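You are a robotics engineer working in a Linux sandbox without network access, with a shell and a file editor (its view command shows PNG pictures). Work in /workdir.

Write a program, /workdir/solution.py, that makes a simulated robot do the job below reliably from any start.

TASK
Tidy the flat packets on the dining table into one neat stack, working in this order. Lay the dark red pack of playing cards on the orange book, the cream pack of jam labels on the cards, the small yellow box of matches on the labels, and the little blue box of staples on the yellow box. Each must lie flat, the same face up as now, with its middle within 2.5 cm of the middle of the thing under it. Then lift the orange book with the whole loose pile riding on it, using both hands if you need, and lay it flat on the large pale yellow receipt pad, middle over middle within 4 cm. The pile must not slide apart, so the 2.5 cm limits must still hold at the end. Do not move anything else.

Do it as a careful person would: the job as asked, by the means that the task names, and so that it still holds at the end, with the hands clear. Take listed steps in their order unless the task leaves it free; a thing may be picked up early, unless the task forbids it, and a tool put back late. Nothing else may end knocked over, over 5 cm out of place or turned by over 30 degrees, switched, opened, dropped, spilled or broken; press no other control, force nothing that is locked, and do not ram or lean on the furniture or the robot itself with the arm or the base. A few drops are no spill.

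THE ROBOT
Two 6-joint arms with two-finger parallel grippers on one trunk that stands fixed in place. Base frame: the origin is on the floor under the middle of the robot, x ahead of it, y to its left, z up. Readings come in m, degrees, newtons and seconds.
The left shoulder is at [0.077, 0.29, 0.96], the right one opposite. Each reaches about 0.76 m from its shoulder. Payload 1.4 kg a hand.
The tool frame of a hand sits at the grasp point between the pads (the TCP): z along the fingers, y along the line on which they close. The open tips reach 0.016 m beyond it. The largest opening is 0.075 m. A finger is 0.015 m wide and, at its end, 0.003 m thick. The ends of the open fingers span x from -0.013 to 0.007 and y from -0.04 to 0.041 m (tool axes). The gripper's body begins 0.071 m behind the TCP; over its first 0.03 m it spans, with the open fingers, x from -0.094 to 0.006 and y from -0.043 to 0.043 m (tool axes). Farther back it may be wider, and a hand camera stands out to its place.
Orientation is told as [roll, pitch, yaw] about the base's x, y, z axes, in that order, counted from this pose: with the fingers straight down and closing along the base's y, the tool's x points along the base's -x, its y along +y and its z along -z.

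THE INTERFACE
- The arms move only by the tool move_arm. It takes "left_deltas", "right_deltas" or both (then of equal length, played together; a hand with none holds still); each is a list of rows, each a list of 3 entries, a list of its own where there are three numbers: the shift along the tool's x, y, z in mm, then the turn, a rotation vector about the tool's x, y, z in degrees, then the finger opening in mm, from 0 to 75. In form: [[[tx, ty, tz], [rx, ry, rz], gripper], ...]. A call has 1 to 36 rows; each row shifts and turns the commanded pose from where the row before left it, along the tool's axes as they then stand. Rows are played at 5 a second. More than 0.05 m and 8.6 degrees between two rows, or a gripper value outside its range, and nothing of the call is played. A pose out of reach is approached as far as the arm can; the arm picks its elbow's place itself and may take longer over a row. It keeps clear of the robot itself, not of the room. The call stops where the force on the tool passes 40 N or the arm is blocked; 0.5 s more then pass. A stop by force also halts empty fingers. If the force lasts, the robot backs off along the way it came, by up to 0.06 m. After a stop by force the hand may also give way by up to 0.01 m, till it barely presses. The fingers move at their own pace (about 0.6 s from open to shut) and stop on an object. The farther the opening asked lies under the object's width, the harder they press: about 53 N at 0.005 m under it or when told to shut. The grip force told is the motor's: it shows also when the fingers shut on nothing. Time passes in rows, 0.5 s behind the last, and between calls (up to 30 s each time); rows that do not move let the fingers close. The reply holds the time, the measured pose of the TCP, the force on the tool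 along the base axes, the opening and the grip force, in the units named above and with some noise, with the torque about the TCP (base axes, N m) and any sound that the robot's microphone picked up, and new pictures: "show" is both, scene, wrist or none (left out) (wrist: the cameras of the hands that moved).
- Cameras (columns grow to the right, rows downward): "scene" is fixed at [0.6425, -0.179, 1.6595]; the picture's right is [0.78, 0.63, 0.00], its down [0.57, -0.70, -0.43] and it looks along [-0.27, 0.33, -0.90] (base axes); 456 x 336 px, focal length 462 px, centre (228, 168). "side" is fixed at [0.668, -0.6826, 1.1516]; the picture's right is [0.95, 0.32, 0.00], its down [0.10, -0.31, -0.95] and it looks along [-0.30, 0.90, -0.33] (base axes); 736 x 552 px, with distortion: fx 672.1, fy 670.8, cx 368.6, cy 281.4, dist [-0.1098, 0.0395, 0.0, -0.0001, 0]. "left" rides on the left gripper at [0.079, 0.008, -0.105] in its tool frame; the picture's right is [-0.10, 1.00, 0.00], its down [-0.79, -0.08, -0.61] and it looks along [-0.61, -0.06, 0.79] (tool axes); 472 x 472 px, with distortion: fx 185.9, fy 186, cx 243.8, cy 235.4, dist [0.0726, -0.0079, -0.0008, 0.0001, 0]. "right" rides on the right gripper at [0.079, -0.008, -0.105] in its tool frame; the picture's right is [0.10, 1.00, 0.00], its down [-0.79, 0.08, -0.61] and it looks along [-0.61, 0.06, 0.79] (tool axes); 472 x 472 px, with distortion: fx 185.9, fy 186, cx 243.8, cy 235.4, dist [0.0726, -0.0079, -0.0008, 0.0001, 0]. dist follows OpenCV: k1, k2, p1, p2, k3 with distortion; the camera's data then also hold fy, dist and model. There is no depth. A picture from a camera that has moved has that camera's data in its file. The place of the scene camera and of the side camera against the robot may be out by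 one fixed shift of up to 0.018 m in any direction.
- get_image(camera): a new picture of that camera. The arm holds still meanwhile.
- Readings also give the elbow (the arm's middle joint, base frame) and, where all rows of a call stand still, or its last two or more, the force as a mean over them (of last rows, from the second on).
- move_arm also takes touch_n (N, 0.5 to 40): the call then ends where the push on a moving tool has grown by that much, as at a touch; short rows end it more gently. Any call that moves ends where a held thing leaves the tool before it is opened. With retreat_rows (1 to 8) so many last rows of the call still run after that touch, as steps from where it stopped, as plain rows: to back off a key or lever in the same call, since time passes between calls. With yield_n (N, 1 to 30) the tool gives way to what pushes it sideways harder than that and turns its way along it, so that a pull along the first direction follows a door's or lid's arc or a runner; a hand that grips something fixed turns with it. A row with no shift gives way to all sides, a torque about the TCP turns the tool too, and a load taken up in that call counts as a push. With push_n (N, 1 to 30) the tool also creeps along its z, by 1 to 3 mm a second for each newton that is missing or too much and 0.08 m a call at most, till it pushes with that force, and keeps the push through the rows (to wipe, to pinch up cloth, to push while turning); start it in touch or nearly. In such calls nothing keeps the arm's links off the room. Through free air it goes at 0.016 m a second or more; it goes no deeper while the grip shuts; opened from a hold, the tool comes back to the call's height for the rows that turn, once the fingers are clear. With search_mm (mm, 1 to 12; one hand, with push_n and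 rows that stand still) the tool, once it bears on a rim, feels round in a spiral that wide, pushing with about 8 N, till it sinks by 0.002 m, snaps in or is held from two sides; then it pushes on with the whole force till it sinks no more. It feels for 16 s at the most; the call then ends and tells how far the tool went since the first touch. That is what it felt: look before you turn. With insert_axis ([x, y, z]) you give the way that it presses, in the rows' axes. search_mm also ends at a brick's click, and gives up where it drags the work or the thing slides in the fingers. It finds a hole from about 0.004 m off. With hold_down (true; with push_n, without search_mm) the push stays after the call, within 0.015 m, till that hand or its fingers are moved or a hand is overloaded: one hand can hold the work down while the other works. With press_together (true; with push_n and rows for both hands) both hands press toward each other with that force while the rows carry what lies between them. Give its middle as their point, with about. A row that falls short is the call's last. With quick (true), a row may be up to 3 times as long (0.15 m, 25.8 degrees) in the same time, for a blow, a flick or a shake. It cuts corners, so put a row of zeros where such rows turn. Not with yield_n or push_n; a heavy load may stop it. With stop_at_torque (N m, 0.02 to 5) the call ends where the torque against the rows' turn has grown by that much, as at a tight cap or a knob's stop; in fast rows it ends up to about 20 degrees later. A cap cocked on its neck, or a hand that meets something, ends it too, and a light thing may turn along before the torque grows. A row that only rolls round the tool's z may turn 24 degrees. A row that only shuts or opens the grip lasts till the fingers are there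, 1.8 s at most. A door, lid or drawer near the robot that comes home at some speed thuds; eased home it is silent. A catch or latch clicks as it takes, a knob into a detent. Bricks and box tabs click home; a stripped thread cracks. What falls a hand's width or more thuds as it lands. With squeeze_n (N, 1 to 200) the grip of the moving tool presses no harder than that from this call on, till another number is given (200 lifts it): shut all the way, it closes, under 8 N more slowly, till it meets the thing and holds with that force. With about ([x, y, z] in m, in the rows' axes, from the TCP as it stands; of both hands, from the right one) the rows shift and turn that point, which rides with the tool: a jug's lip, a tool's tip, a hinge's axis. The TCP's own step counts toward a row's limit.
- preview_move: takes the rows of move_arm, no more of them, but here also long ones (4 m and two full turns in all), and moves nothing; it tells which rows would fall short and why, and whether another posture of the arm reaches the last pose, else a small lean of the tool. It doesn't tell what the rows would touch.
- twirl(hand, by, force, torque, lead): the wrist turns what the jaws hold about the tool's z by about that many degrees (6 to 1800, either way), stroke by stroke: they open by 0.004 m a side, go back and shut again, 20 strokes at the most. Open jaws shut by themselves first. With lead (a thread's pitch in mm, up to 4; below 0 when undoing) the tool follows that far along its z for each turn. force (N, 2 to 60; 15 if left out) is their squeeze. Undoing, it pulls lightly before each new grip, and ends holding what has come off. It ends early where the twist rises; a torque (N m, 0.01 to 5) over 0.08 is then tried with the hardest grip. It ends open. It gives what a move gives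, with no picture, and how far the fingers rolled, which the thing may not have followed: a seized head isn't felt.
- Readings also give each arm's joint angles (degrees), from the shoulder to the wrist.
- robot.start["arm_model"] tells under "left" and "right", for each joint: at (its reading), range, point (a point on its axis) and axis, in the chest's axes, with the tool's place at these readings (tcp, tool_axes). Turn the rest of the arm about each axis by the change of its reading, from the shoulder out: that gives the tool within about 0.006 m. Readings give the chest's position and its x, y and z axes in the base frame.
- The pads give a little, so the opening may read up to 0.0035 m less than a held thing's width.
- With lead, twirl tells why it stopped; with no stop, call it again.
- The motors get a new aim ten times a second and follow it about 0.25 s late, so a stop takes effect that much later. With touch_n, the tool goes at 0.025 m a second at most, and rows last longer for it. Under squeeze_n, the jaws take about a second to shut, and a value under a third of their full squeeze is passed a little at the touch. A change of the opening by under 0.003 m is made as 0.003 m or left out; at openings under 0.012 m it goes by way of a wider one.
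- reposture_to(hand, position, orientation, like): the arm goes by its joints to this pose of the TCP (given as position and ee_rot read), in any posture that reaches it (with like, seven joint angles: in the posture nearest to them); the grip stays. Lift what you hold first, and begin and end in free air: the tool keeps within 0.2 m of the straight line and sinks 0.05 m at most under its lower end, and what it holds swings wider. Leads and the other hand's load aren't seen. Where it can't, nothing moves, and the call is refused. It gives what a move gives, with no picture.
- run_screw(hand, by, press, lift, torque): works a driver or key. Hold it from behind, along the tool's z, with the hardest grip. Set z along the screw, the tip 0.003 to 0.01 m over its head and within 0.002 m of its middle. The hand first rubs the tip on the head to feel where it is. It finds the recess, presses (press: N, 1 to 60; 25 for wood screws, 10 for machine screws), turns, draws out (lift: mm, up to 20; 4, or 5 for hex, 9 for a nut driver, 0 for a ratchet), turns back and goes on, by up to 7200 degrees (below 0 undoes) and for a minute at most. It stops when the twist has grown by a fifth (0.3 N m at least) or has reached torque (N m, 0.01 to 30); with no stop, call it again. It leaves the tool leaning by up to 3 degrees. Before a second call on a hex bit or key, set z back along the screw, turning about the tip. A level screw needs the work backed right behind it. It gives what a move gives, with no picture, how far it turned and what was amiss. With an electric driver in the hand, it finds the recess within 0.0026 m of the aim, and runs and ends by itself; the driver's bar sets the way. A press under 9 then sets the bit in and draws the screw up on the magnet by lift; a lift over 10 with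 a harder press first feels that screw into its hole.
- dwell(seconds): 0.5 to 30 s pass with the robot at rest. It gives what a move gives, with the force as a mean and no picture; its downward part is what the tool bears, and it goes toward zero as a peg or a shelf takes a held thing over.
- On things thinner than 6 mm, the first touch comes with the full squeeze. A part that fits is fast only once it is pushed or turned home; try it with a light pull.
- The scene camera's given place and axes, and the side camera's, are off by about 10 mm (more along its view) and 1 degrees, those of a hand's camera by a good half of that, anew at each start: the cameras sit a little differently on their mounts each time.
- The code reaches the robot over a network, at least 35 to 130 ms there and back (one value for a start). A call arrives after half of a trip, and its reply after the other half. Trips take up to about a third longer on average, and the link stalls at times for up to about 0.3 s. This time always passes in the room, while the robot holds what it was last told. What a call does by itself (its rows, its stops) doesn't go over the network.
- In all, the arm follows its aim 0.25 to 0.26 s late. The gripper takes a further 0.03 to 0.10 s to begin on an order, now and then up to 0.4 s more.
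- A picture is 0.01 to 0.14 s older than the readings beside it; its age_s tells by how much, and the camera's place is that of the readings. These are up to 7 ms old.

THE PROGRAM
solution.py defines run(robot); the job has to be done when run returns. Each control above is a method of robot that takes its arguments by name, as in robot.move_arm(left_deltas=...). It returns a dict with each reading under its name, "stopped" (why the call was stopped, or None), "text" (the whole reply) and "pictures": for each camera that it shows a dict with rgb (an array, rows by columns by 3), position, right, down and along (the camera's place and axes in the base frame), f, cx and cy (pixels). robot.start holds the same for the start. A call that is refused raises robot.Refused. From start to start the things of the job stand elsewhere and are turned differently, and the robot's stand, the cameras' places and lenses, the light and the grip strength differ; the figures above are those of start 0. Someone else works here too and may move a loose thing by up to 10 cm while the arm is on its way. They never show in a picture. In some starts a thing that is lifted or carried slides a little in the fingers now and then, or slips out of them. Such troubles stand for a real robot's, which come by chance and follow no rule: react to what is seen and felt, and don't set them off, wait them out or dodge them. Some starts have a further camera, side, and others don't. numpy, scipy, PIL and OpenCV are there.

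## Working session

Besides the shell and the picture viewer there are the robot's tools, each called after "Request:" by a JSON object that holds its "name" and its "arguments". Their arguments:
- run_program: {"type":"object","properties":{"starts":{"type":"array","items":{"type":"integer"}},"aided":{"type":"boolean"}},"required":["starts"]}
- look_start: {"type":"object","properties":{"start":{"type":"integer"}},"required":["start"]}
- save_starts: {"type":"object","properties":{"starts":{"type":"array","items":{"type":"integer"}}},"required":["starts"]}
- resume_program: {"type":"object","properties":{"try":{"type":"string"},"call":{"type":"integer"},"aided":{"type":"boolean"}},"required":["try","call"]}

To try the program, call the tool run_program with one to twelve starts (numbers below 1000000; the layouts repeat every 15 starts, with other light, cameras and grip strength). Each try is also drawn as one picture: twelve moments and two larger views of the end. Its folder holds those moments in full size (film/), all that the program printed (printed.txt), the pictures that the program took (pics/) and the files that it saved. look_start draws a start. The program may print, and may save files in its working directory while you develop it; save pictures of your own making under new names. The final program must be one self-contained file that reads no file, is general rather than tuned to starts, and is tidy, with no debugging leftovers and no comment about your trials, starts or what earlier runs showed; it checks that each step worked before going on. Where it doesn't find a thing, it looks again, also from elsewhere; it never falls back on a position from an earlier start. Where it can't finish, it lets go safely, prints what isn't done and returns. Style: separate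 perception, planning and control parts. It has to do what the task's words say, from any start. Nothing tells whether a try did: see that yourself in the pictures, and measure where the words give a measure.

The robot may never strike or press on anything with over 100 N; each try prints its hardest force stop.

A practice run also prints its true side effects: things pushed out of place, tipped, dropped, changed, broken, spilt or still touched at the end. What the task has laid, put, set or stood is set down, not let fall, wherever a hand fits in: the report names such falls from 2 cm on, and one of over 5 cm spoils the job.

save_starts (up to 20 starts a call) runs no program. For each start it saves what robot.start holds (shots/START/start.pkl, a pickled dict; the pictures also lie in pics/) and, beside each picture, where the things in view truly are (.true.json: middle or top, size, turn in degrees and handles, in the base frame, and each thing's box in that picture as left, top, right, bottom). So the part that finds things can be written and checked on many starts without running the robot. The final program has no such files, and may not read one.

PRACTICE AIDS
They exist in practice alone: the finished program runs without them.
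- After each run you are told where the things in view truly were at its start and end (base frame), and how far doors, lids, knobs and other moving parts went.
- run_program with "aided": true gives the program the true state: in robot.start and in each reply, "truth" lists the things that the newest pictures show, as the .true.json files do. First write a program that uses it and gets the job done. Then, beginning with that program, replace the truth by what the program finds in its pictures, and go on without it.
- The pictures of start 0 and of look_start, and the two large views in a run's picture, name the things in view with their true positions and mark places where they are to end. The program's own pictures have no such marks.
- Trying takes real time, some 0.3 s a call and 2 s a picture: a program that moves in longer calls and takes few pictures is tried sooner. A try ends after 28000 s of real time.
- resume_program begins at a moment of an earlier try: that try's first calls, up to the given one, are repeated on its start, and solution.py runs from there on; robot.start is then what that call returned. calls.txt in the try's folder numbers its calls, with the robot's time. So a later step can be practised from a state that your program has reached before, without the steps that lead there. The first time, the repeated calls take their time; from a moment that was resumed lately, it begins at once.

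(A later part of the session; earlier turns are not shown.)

View /workdir/dev/m.png

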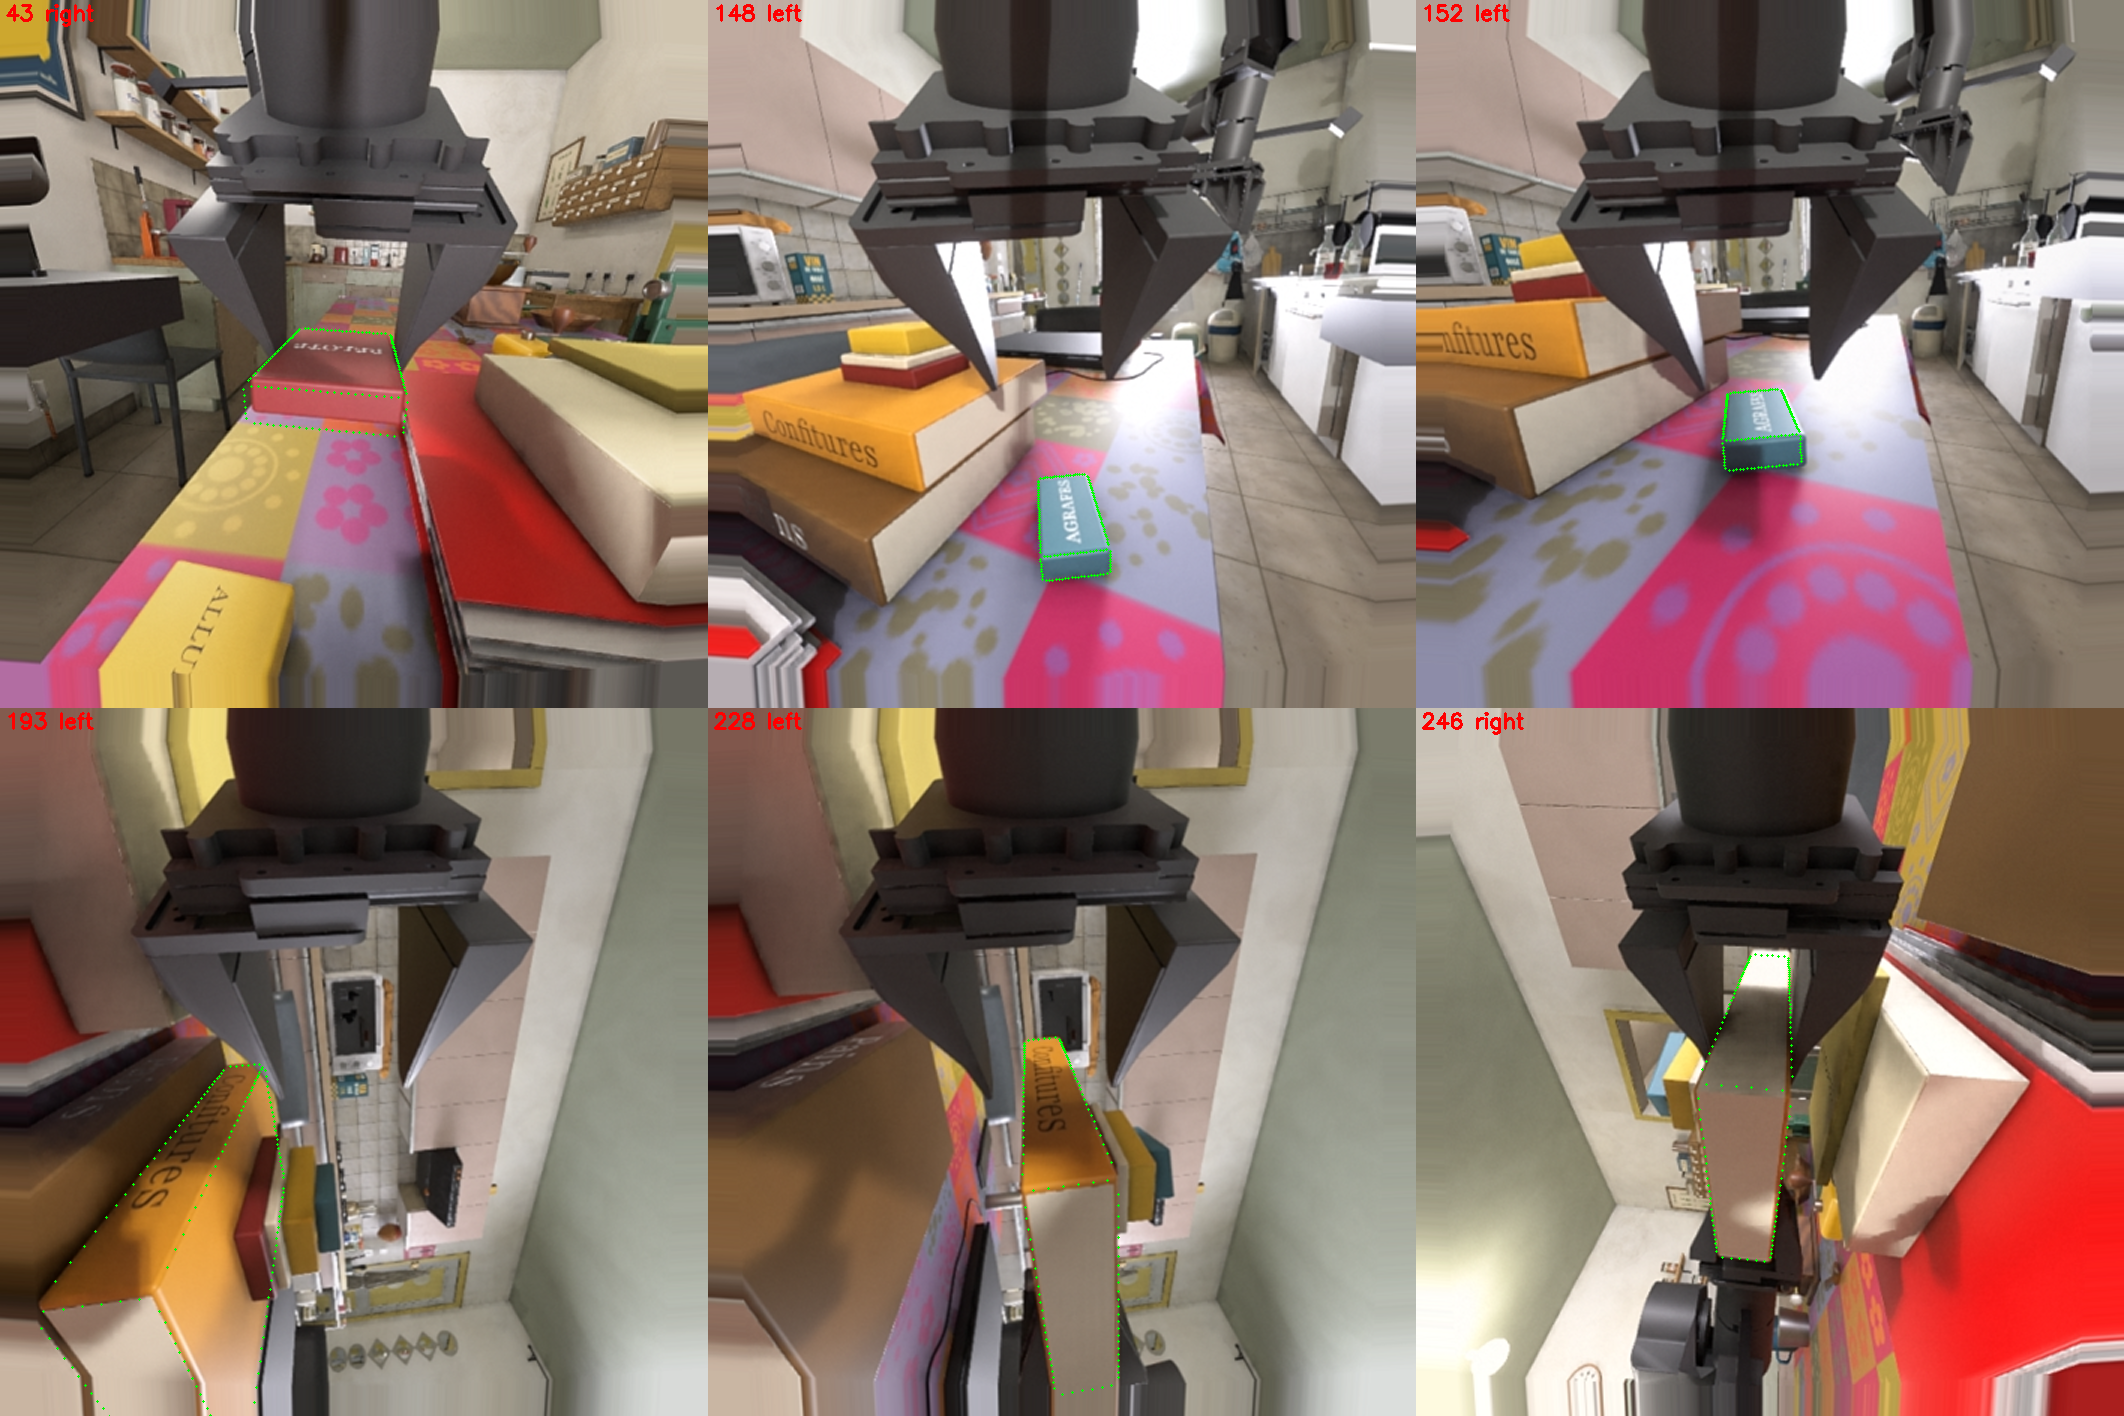

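```bash
cd /workdir/dev; wc -l src/*.py wrap.py; cat build.sh; cat src/a_base.py; cat wrap.py
```

```text
  130 src/a_base.py
  379 src/b_perception.py
  143 src/b_scene.py
  143 src/c_arm.py
  235 src/d_plan.py
  234 src/e_hand.py
  343 src/f_job.py
   63 wrap.py
 1670 total
#!/bin/bash
# build.sh [extra.py ...] : development build with the recorder
cd /workdir/dev
cat src/*.py "$@" wrap.py > ../solution.py
python3 -c "import ast;ast.parse(open('../solution.py').read())"
"""Stack four packets on the orange book, then lay the book with its pile on the receipt pad.

The file has four parts: geometry and the known things, perception, planning and control.
Lengths are in metres and angles in radians unless a name says otherwise.
"""
import copy
import functools
import itertools
import math
from dataclasses import dataclass, replace

import cv2
import numpy as np
from scipy.spatial.transform import Rotation

# ======================================================================================
# Geometry and the known things
# ======================================================================================

UP = np.array([0.0, 0.0, 1.0])
FINGERS_DOWN = np.diag([-1.0, 1.0, -1.0])
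TABLE_Z = 0.75
SIDES = ("left", "right")
rad = math.radians


def turn(vector):
    """Rotation matrix (or matrices) of a rotation vector."""
    return Rotation.from_rotvec(vector).as_matrix()


def turn_vector(matrix):
    return Rotation.from_matrix(matrix).as_rotvec()


def yawed(angle):
    return turn(np.multiply.outer(angle, UP))


def bearing(angle):
    return np.array([math.cos(angle), math.sin(angle), 0.0])


def wrap(angle, period=2 * math.pi):
    return (angle + period / 2) % period - period / 2


def flat_distance(a, b):
    return math.hypot(a[0] - b[0], a[1] - b[1])


def shrunk(vector, by):
    length = np.linalg.norm(vector)
    return vector * max(0.0, length - by) / (length + 1e-12)


@dataclass(frozen=True, eq=False)
class Pose:
    p: np.ndarray
    R: np.ndarray

    def __mul__(self, other):
        return Pose(self.p + self.R @ other.p, self.R @ other.R)

    def inverse(self):
        return Pose(-self.R.T @ self.p, self.R.T)

    def apply(self, points):
        return self.p + np.asarray(points) @ self.R.T

    def shifted(self, by):
        return Pose(self.p + by, self.R)

    def toward(self, other, part):
        swing = turn_vector(other.R @ self.R.T)
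        return Pose(self.p + part * (other.p - self.p), turn(part * swing) @ self.R)

    def angle_to(self, other):
        return float(np.linalg.norm(turn_vector(other.R @ self.R.T)))

    @property
    def yaw(self):
        return math.atan2(self.R[1, 0], self.R[0, 0])

    @property
    def tilt(self):
        return math.acos(min(1.0, self.R[2, 2]))


def lying(centre, yaw):
    return Pose(np.array(centre, float), yawed(yaw))


@dataclass(frozen=True)
class Thing:
    """A box of known size (length, width, thickness) and colour in neutral light."""
    name: str
    size: tuple
    colour: tuple
    plain_sides: bool = True

    @property
    def half(self):
        return np.array(self.size) / 2

    @property
    def thickness(self):
        return self.size[2]


CARDS = Thing("pack of playing cards", (0.090, 0.060, 0.016), (170, 72, 74))
LABELS = Thing("pack of jam labels", (0.080, 0.060, 0.008), (222, 214, 188))
MATCHES = Thing("box of matches", (0.070, 0.050, 0.020), (228, 196, 76))
STAPLES = Thing("box of staples", (0.060, 0.035, 0.015), (86, 136, 150))
BOOK = Thing("orange book", (0.200, 0.150, 0.036), (220, 150, 50), plain_sides=False)
PAD = Thing("receipt pad", (0.190, 0.100, 0.012), (220, 203, 110))
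BINDER = Thing("red display book", (0.320, 0.233, 0.033), (226, 44, 42), plain_sides=False)
LAPTOP = Thing("laptop", (0.350, 0.234, 0.030), (48, 47, 47), plain_sides=False)
LOWER_BOOK = Thing("book under the orange one", (0.200, 0.150, 0.040), (140, 100, 60), plain_sides=False)
CREAM_BOOK = Thing("book under the pad", (0.220, 0.150, 0.040), (222, 214, 188), plain_sides=False)
PACKETS = (CARDS, LABELS, MATCHES, STAPLES)
PILE = (BOOK, *PACKETS)
THINGS = (BOOK, PAD, CREAM_BOOK, BINDER, LOWER_BOOK, LAPTOP, *PACKETS)
LIES_ON = {BOOK: LOWER_BOOK, PAD: CREAM_BOOK, CREAM_BOOK: BINDER}


class Setback(Exception):
    """A step did not work out; the job may still go on from what is seen next."""




# ---- development recorder ----
import pickle as _pickle
import traceback as _traceback

_TRUE = {CARDS: "pack of playing cards", LABELS: "pack of jam labels", MATCHES: "box of matches", STAPLES: "box of staples",
         BOOK: "confitures cookery book", PAD: "pad of rent receipts", LOWER_BOOK: "pains cookery book", CREAM_BOOK: "conserves cookery book"}
_SHORT = {CARDS: "cards", LABELS: "labels", MATCHES: "matches", STAPLES: "staples", BOOK: "book", PAD: "pad", LOWER_BOOK: "lower", CREAM_BOOK: "cream", BINDER: "binder", LAPTOP: "laptop"}


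def say(*a):
    print(f"[{len(REC.log) - 1}]", *[round(float(x), 4) if isinstance(x, float) else x for x in a], file=_LOG, flush=True)


def believe(scene):
    def err(t, p):
        c = _LAST.get(_TRUE.get(t))
        return "" if c is None else str((1000 * (p.p - c["centre"])).round()[:2].astype(int))
    say("scene", *[f"{_SHORT[t]} {p.p.round(3)} {math.degrees(p.yaw):.0f} {err(t, p)};" for t, p in scene.poses.items()])


def note(tag, hand, thing, s):
    t = {x["name"]: x for x in hand.reply.get("truth") or []}.get(_TRUE.get(thing))
    err = "" if t is None else f" err {(1000 * (s.pose.p - t['centre'])).round(1)} truetilt {t.get('tilt')}"
    _NOTES.append((tag, len(REC.log) - 1, hand.side, thing.name, s.pose.p, s.pose.R, hand.view.camera.p, hand.view.camera.R, s.quality))
    say(" ", tag, hand.side[0], _SHORT[thing], f"q {s.quality:.2f} seen {s.seen:.2f}", s.pose.p.round(3), f"yaw {math.degrees(s.pose.yaw):.0f} tilt {math.degrees(s.pose.tilt):.1f}" + err)


class _Rec:
    def __init__(self, robot):
        self._r, self.start, self.Refused = robot, robot.start, robot.Refused
        self.log = [("start", {}, robot.start)]

    def __getattr__(self, name):
        def call(**k):
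            if len(self.log) > _MOST_CALLS:
                raise RuntimeError("too many calls")
            out = getattr(self._r, name)(**k)
            if out.get("pictures"):
                _LAST.update({x["name"]: x for x in out.get("truth") or []})
            self.log.append((name, dict(k, notes=_NOTES[:]), out))
            _NOTES.clear()
            return out
        return call


_NOTES, _LAST, _MOST_CALLS = [], {}, 650
_run = run


def run(robot):
    global REC, _LOG
    np.set_printoptions(precision=3, suppress=True, linewidth=200)
    REC, _LOG = _Rec(robot), open("log.txt", "w")
    try:
        _run(REC)
    except Exception:
        say(_traceback.format_exc())
        print("crashed")
    finally:
        REC.log.append(("end", dict(notes=_NOTES[:]), {}))
        _pickle.dump(REC.log, open("rec.pkl", "wb"))
```

```bash
cd /workdir/dev; cat src/b_perception.py
```

```text
# ======================================================================================
# Perception
# ======================================================================================

SURE, RECOGNISED, PLAUSIBLE = 1.6, 1.25, 1.1  # qualities of a sighting
CORNER_SIGNS = np.array([[x, y, z] for x in (-1, 1) for y in (-1, 1) for z in (-1, 1)], float)

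# Outline of one finger as its hand camera sees it: tool axes, y counted from the pad's face.
FINGER_OUTLINE = np.array([[-0.0370, 0.0, -0.0300], [-0.0072, 0.0, 0.0133], [0.0058, 0.0, 0.0145],
                           [0.0067, 0.0025, 0.0139], [0.0087, 0.0061, -0.0154], [0.0087, 0.0206, -0.0500]])
FINGER_ROOT = np.array([[0.009, 0.028, -0.070], [0.009, 0.0, -0.070], [-0.094, 0.0, -0.070]])
HAND_BODY = CORNER_SIGNS * [0.050, 0.055, 0.045] + [-0.044, 0.0, -0.115]


def to_lab(rgb):
    return cv2.cvtColor(np.asarray(rgb, np.float32) / 255, cv2.COLOR_RGB2LAB)


def tint(lab):
    """Colour with most of the shading taken out."""
    return np.concatenate([lab[..., :1] * 0.15, lab[..., 1:] * 100 / (lab[..., :1] + 30)], -1)


@functools.lru_cache(maxsize=32)
def likeness_table(colour):
    """For 64 levels a channel: how much a colour looks like `colour` in shade or in strong light."""
    levels = np.arange(64) * 4 + 1.5
    cube = tint(to_lab(np.stack(np.meshgrid(levels, levels, levels, indexing="ij"), -1).reshape(-1, 1, 3)))[:, 0]
    best = np.zeros(len(cube), np.float32)
    for gain in np.geomspace(0.35, 1.8, 24):
        shade = tint(to_lab(np.minimum(np.multiply(colour, gain), 255).reshape(1, 1, 3)))[0, 0]
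        gap = np.square(cube - shade).sum(1) / 11.0 ** 2 + (math.log(gain) / 0.9) ** 4
        best = np.maximum(best, 1 / (1 + gap ** 1.5))
    return best.reshape(64, 64, 64)


class View:
    """One picture, freed of its distortion, with the pose of its camera (x right, y down, z along)."""

    def __init__(self, picture):
        rgb = np.ascontiguousarray(picture["rgb"], np.uint8)
        self.shape = rgb.shape[:2]
        self.f, self.centre = float(picture["f"]), np.array([picture["cx"], picture["cy"]], float)
        self.usable = np.ones(self.shape, np.uint8)
        if picture.get("dist") is not None:
            lens, pinhole = (np.array([[self.f, 0, picture["cx"]], [0, fy, picture["cy"]], [0, 0, 1]])
                             for fy in (picture.get("fy", self.f), self.f))
            maps = cv2.initUndistortRectifyMap(lens, np.array(picture["dist"], float), None, pinhole,
                                               self.shape[::-1], cv2.CV_32FC1)
            rgb = cv2.remap(rgb, *maps, cv2.INTER_CUBIC, borderMode=cv2.BORDER_REPLICATE)
            self.usable = cv2.remap(self.usable, *maps, cv2.INTER_NEAREST)
        self.usable = cv2.erode(self.usable, np.ones((7, 7)), borderValue=0)
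        self.rgb, self.lab = rgb, to_lab(rgb)
        axes = Rotation.from_matrix(np.column_stack([picture[k] for k in ("right", "down", "along")]))
        self.camera = Pose(np.array(picture["position"], float), axes.as_matrix())

        smooth = cv2.GaussianBlur(self.lab, (0, 0), 0.8)
        self.gx, self.gy = (cv2.Sobel(smooth, -1, dx, 1 - dx) / 8 for dx in (1, 0))
        xx, yy, xy = (cv2.GaussianBlur((a * b).sum(2), (0, 0), 0.8)
                      for a, b in ((self.gx, self.gx), (self.gy, self.gy), (self.gx, self.gy)))
        energy = xx + yy
        floor = max(1.0, 2.5 * float(np.percentile(energy, 20)))
        self.edges = np.dstack([xx - yy, 2 * xy]) / (energy + floor)[..., None]
        self.roughness = np.linalg.norm(self.edges, axis=2)
        self.noise = floor
        self.bodies = []

    def pixels(self, in_camera):
        return in_camera[..., :2] / np.maximum(in_camera[..., 2:], 1e-3) * self.f + self.centre

    def project(self, points):
        return self.pixels((points - self.camera.p) @ self.camera.R)

    def index(self, pixels):
        """Flat indices of pixels; those outside the picture land on its unusable border."""
        column = np.clip(pixels[..., 0] + 0.5, 0, self.shape[1] - 1).astype(np.intp)
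        return np.clip(pixels[..., 1] + 0.5, 0, self.shape[0] - 1).astype(np.intp) * self.shape[1] + column

    def shadow_of(self, points, margin):
        """Mask of the convex body spanned by the points."""
        local = (points - self.camera.p) @ self.camera.R
        local[:, 2] = np.maximum(local[:, 2], 0.01)
        mask = np.zeros(self.shape, np.uint8)
        cv2.fillConvexPoly(mask, cv2.convexHull(np.rint(self.pixels(local)).astype(np.int32)), 1)
        return cv2.dilate(mask, np.ones((2 * margin + 1,) * 2))

    def usable_without(self, bodies, margin=2):
        usable = self.usable.copy()
        for points in bodies:
            usable[self.shadow_of(points, margin) > 0] = 0
        return usable

    def likeness(self, colour):
        levels = cv2.medianBlur(self.rgb, 3) >> 2
        return likeness_table(tuple(colour))[levels[..., 0], levels[..., 1], levels[..., 2]]

    def spread_edges(self, blur):
        """Edge directions (as double angles), widened so that a coarse search still meets them."""
        return cv2.GaussianBlur(self.edges, (0, 0), blur) * max(1.0, math.hypot(blur, 1.6) / 2.0)

    def nearest_edges(self, pixels, normals, reach):
        """Offset along each normal to the strongest edge within reach, and how clear that edge is."""
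        steps = np.arange(-reach, reach + 0.01, 0.25)
        x, y = np.moveaxis(pixels[:, None] + steps[:, None] * normals[:, None], -1, 0).astype(np.float32)
        gx, gy = (cv2.remap(g, x, y, cv2.INTER_LINEAR) for g in (self.gx, self.gy))
        nx, ny = normals[:, 0, None, None], normals[:, 1, None, None]
        across, along = np.square(gx * nx + gy * ny).sum(2), np.square(gx * ny - gy * nx).sum(2)
        peak = (across[:, 1:-1] >= across[:, :-2]) & (across[:, 1:-1] > across[:, 2:])
        clear = peak * (across / (across + 3 * along + self.noise))[:, 1:-1]
        merit = clear * across[:, 1:-1] ** 0.2 * np.exp(-0.5 * (steps[1:-1] / reach * 1.5) ** 2)
        row, at = np.arange(len(pixels)), merit.argmax(1)
        left, middle, right = (across[row, at + k] for k in range(3))
        shift = np.clip(0.5 * (left - right) / np.minimum(left - 2 * middle + right, -1e-9), -0.5, 0.5)
        return steps[at + 1] + 0.25 * shift, clear[row, at]


def snap_to_edges(view, outline, sigma, usable, reaches=(3.0, 2.5, 2.0, 1.5, 1.5), start=None):
    """Robust fit of parameters with zero-mean priors `sigma`, so that an outline lies on the edges.

    outline(x) gives points and their directions in the camera's frame, and the points' weights.
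    Returns the parameters and the share of the outline that found an edge.
    """
    x, support = np.zeros(len(sigma)) if start is None else start, 0.0
    for reach in reaches:
        points, directions, weights = outline(x)
        pixels = view.pixels(points)
        normals = np.cross(points, directions)[:, :2]
        normals /= np.linalg.norm(normals, axis=1, keepdims=True) + 1e-12
        weights = weights * usable.ravel()[view.index(pixels)]
        offsets, clear = view.nearest_edges(pixels, normals, reach)
        slope = np.column_stack([((view.pixels(outline(x + 1e-5 * unit)[0]) - pixels) * normals).sum(1) / 1e-5
                                 for unit in np.eye(len(x))])
        step = np.zeros(len(x))
        for scale in (reach, reach / 2, reach / 3):
            miss = offsets - slope @ step
            trust = weights * clear ** 2 / (1 + (miss / scale) ** 2) ** 2
            step = np.linalg.solve(slope.T @ (slope * trust[:, None]) + np.diag(1 / sigma ** 2),
                                   slope.T @ (trust * offsets) - x / sigma ** 2)
        x = x + step
        support = float(weights @ (clear * (abs(offsets - slope @ step) < 1.0)) / (weights.sum() + 1e-9))
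    return x, support


def squared_up(view, usable, doubt=rad(4)):
    """The camera's axes, corrected so that the room's straight edges run along the base's axes.

    Returns the axes and their remaining uncertainty.
    """
    finder = cv2.createLineSegmentDetector(cv2.LSD_REFINE_STD, 0.8, 0.6)
    channels = np.clip(view.lab * [2.55, 2, 2] + [0, 88, 88], 0, 255).astype(np.uint8)
    found = [finder.detect(channel)[0] for channel in cv2.split(channels)]
    lines = np.vstack([np.zeros((0, 4))] + [f[:, 0] for f in found if f is not None])
    ends = lines.reshape(-1, 2, 2)
    length = np.linalg.norm(ends[:, 0] - ends[:, 1], axis=1)
    keep = length > 14
    for part in (0.1, 0.5, 0.9):
        keep &= usable.ravel()[view.index(ends[:, 0] * part + ends[:, 1] * (1 - part))] > 0
    if keep.sum() < 8:
        return view.camera.R, doubt
    length = length[keep]
    rays = np.dstack([(ends[keep] - view.centre) / view.f, np.ones((len(length), 2))]) @ view.camera.R.T
    rays /= np.linalg.norm(rays, axis=2, keepdims=True)
    planes, middles = np.cross(rays[:, 0], rays[:, 1]), rays.sum(1)
    planes /= np.linalg.norm(planes, axis=1, keepdims=True)
    middles /= np.linalg.norm(middles, axis=1, keepdims=True)

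    steps = np.linspace(-2.25 * doubt, 2.25 * doubt, 13)
    trials = turn(np.stack(np.meshgrid(steps, steps, steps), -1).reshape(-1, 3))
    misses = abs(np.einsum("tij,nj->tni", trials, planes)).min(2)
    fix = trials[(np.exp(-0.5 * (misses / rad(1.2)) ** 2) @ length).argmax()]
    row = np.arange(len(length))
    for k in range(15):
        fixed = planes @ fix.T
        lever = np.sqrt(np.maximum(1 - (middles @ fix.T) ** 2, 0.02))
        axis = abs(fixed / lever).argmin(1)
        miss = (fixed / lever)[row, axis]
        slope = np.cross(fixed, np.eye(3)[axis]) / lever[row, axis, None]
        sigma = rad(0.15) + 0.25 / length + rad(1.0) * 0.6 ** k
        trust = 1 / sigma ** 2 / (1 + (miss / sigma / 1.5) ** 2) ** 2
        normal = slope.T @ (slope * trust[:, None]) + np.eye(3) / doubt ** 2
        fix = turn(np.linalg.solve(normal, -slope.T @ (trust * miss) - turn_vector(fix) / doubt ** 2)) @ fix
    return fix @ view.camera.R, 1 / math.sqrt(np.linalg.eigvalsh(normal)[0])


def finger_points(outline, opening):
    return [(outline + [0, opening / 2, 0]) * [1, side, 1] for side in (1, -1)]


def gripper_bodies(tool, opening):
    """Convex pieces of the hand that its own camera sees."""
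    tips = finger_points(FINGER_OUTLINE[:5], opening)
    roots = finger_points(np.vstack([FINGER_OUTLINE[[0, 4, 5]], FINGER_ROOT]), opening)
    return [tool.apply(points) for points in tips + roots + [HAND_BODY]]


def calibrate_mount(view, mount, opening):
    """The pose of a hand camera in its tool frame, from where the fingers show; and the fit's support."""
    points, directions = [], []
    for finger in finger_points(FINGER_OUTLINE, opening):
        for a, b, count in zip(finger, finger[1:], (14, 4, 2, 7, 10)):
            points.append(a + np.outer((np.arange(count) + 0.5) / count, b - a))
            directions.append(np.tile(b - a, (count, 1)))
    points, directions = np.vstack(points), np.vstack(directions)

    def moved(x):
        return Pose(mount.p + x[:3], turn(x[3:]) @ mount.R)

    def outline(x):
        camera = moved(x)
        return (points - camera.p) @ camera.R, directions @ camera.R, np.ones(len(points))

    steps = np.arange(-0.0195, 0.02, 0.0015)
    shifts = np.stack(np.meshgrid(steps, steps, steps), -1).reshape(-1, 3)
    local = (points - mount.p - shifts[:, None]) @ mount.R
    wanted = double_angle(np.cross(*outline(np.zeros(6))[:2])[:, :2])
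    met = view.spread_edges(1.0).reshape(-1, 2)[view.index(view.pixels(local))]
    start = np.r_[shifts[(met * wanted).sum((1, 2)).argmax()], 0, 0, 0]
    x, support = snap_to_edges(view, outline, np.repeat([0.006, rad(0.4)], 3), view.usable, start=start)
    return moved(x), support


def double_angle(normals):
    a, b = normals[..., 0], normals[..., 1]
    return np.stack([a * a - b * b, 2 * a * b], -1) / (a * a + b * b + 1e-18)[..., None]


class BoxModel:
    """Sample points of a thing: along its edges, on its top beside the lettering, and around it."""

    def __init__(self, thing, count):
        self.thing, half = thing, thing.half
        spacing = 4 * (half[0] + half[1]) / count
        points, axes, faces = [], [], []
        for axis in range(3):
            u, v = (axis + 1) % 3, (axis + 2) % 3
            number = max(1, round(2 * half[axis] / spacing))
            for su, sv in ((1, 1), (1, -1), (-1, 1), (-1, -1)):
                signs = np.zeros(3)
                signs[[u, v]] = su, sv
                for part in (np.arange(number) + 0.5) / number * 2 - 1:
                    points.append((signs + 0.94 * part * np.eye(3)[axis]) * half)
                    axes.append(axis)
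                    faces.append([su * np.eye(3)[u], sv * np.eye(3)[v]])
        self.points, self.directions, self.faces = np.array(points), np.eye(3)[axes], np.array(faces)
        self.on_top = self.faces[..., 2].max(1) > 0
        rim = np.array([[a, b] for a in np.linspace(-1, 1, 7) for b in np.linspace(-1, 1, 5)
                        if max(abs(a), abs(b)) == 1])
        inner = np.vstack([rim * (1 - 0.2 * half[1] / half[:2]), rim[::2] * [0.65, 0.55]])
        self.top = np.c_[inner, np.ones(len(inner))] * half

    def edges(self, centres, axes):
        """For poses in the camera's frame: edge points, their directions and their weights."""
        points = centres[:, None] + self.points @ axes.swapaxes(1, 2)
        directions = self.directions @ axes.swapaxes(1, 2)
        eye = -np.einsum("hi,hij->hj", centres, axes)
        limits = abs(self.faces) @ self.thing.half
        first, second = (eye @ self.faces[:, k].T > limits[:, k] for k in (0, 1))
        border = first ^ second
        if self.thing.plain_sides:
            return points, directions, border + 0.35 * (first & second), border
        return points, directions, (first | second) * np.where(self.on_top, 1.0, 0.35), border


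box_model = functools.lru_cache(maxsize=None)(BoxModel)


@dataclass
class Sighting:
    pose: Pose
    score: float
    support: float
    fill: float
    seen: float

    @property
    def quality(self):
        return self.support + self.score


class Finder:
    """Looks for one thing in one view, leaving out what the given bodies hide."""

    def __init__(self, view, thing, hidden=()):
        self.view, self.thing = view, thing
        self.usable = view.usable_without(hidden)
        self.likeness = view.likeness(thing.colour)
        self.random = np.random.default_rng(0)
        self.spread = functools.lru_cache(maxsize=None)(lambda blur: view.spread_edges(blur).reshape(-1, 2))

    def measure(self, centres, axes, blur):
        """Scores of many poses, with the colour match of their tops and the share in view."""
        view, model = self.view, box_model(self.thing, 36)
        usable, likeness = self.usable.ravel(), self.likeness.ravel()
        centres, axes = (centres - view.camera.p) @ view.camera.R, view.camera.R.T @ axes
        points, directions, weights, border = model.edges(centres, axes)
        pixels = view.pixels(points)
        at = view.index(pixels)
        planes = np.cross(points, directions)
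        normals = planes[..., :2] / (np.linalg.norm(planes[..., :2], axis=2, keepdims=True) + 1e-12)
        shown = weights * usable[at]
        seen = shown.sum(1) / (weights.sum(1) + 1e-9)
        edge = ((self.spread(blur)[at] * double_angle(normals)).sum(2) * shown).sum(1) / (shown.sum(1) + 3)

        outward = -np.sign(np.einsum("hni,hi->hn", planes, centres))[..., None] * normals
        around = view.index(pixels + outward * (2 + blur))
        counted = border * usable[around]
        ring = (likeness[around] * counted).sum(1) / (counted.sum(1) + 1e-9)

        top = view.index(view.pixels(centres[:, None] + model.top @ axes.swapaxes(1, 2)))
        counted = usable[top] * (np.einsum("hi,hi->h", centres, axes[..., 2]) < -1.5 * self.thing.half[2])[:, None]
        fill = (likeness[top] * counted).sum(1) / (counted.sum(1) + 1.0)
        rough = (view.roughness.ravel()[top] * counted).sum(1) / (counted.sum(1) + 1e-9)
        score = (edge + 0.7 * fill - 0.3 * ring - 0.3 * rough) * np.minimum(1, 0.4 + seen)
        return score, fill, seen

    def share_seen(self, pose):
        return float(self.measure(pose.p[None], pose.R[None], 1.0)[2][0])

    def metres_per_pixel(self, point):
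        return max(0.05, float((point - self.view.camera.p) @ self.view.camera.R[:, 2])) / self.view.f

    def search(self, middle, extent, height_doubt, yaw=None, yaw_doubt=math.pi / 2, count=4):
        """Sightings of the thing lying flat within `extent` (x, y) of `middle`, the best first."""
        step = max(self.thing.size[1] / 12, 1.5 * self.metres_per_pixel(middle))
        step = min(step, max(extent) / 2)
        blur = float(np.clip(round(0.6 * step / self.metres_per_pixel(middle)), 1, 5))
        offsets = [np.arange(-int(e / step), int(e / step) + 1) * step for e in extent]
        spots = middle + np.stack(np.meshgrid(*offsets, [0.0]), -1).reshape(-1, 3)
        probes = np.array([[a, b, 0] for a in (-0.6, 0, 0.6) for b in (-0.6, 0, 0.6)]) * self.thing.half[1]
        at = self.view.index(self.view.project(spots[:, None] + probes + self.thing.half * UP))
        shown = self.usable.ravel()[at]
        match = (self.likeness.ravel()[at] * shown).sum(1) / (shown.sum(1) + 0.5)
        spots = spots[np.argsort(-match)[:min(1200, int((match > 0.2).sum()))]]
        if not len(spots):
            return []
        turns = int(math.ceil(yaw_doubt / rad(7.5)))
        yaws = (yaw or 0.0) + np.arange(-turns, turns + (yaw_doubt < math.pi / 2)) * yaw_doubt / turns
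        scores = np.array([self.measure(spots, np.tile(yawed(a), (len(spots), 1, 1)), blur)[0] for a in yaws])
        sightings = []
        for _ in range(count):
            k, i = np.unravel_index(scores.argmax(), scores.shape)
            if scores[k, i] < 0.15:
                break
            near = np.linalg.norm(spots - spots[i], axis=1) < 0.3 * self.thing.size[1]
            scores[np.outer(abs(wrap(yaws - yaws[k], math.pi)) < rad(25), near)] = -1
            sightings.append(self.refine(lying(spots[i], yaws[k]), step, rad(5), height_doubt))
        return sorted(sightings, key=lambda s: -s.quality)

    def refine(self, pose, doubt, yaw_doubt, height_doubt, tilt_doubt=1e-4):
        """The best pose near a guess: a shrinking random search, then a fit to the edges."""
        ray = pose.p + self.thing.half * UP - self.view.camera.p
        lift = ray / ray[2] if abs(ray[2]) > 0.3 * np.linalg.norm(ray) else UP
        moves = np.array([[1, 0, 0], [0, 1, 0], lift])
        sigma = np.array([doubt, doubt, height_doubt, tilt_doubt, tilt_doubt, yaw_doubt])

        def posed(x):
            return pose.p + x[..., :3] @ moves, turn(x[..., 3:]) @ pose.R

        mean, spread = np.zeros(6), np.diag(sigma ** 2)
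        coarse = np.clip(0.5 * max(doubt, 0.3 * height_doubt) / self.metres_per_pixel(pose.p), 1, 5)
        for blur in np.rint(np.geomspace(coarse, 0.7, 7)):
            trials = np.vstack([mean, self.random.multivariate_normal(mean, spread, 300, method="eigh")])
            score = self.measure(*posed(trials), float(blur))[0] - 0.004 * np.square(trials / sigma).sum(1)
            elite = trials[np.argsort(-score)[:25]]
            mean, spread = elite[:10].mean(0), 1.3 * np.cov(elite.T) + np.diag((0.03 * sigma) ** 2)

        camera, model = self.view.camera, box_model(self.thing, 110)

        def outline(x):
            centre, axes = posed(x)
            parts = model.edges(((centre - camera.p) @ camera.R)[None], (camera.R.T @ axes)[None])
            return [part[0] for part in parts[:3]]

        x, support = snap_to_edges(self.view, outline, sigma * [3, 3, 1, 1, 1, 3], self.usable, start=mean)
        centre, axes = posed(x)
        score, fill, seen = (float(v[0]) for v in self.measure(centre[None], axes[None], 1.0))
        return Sighting(Pose(centre, axes), score, support, fill, seen)
```

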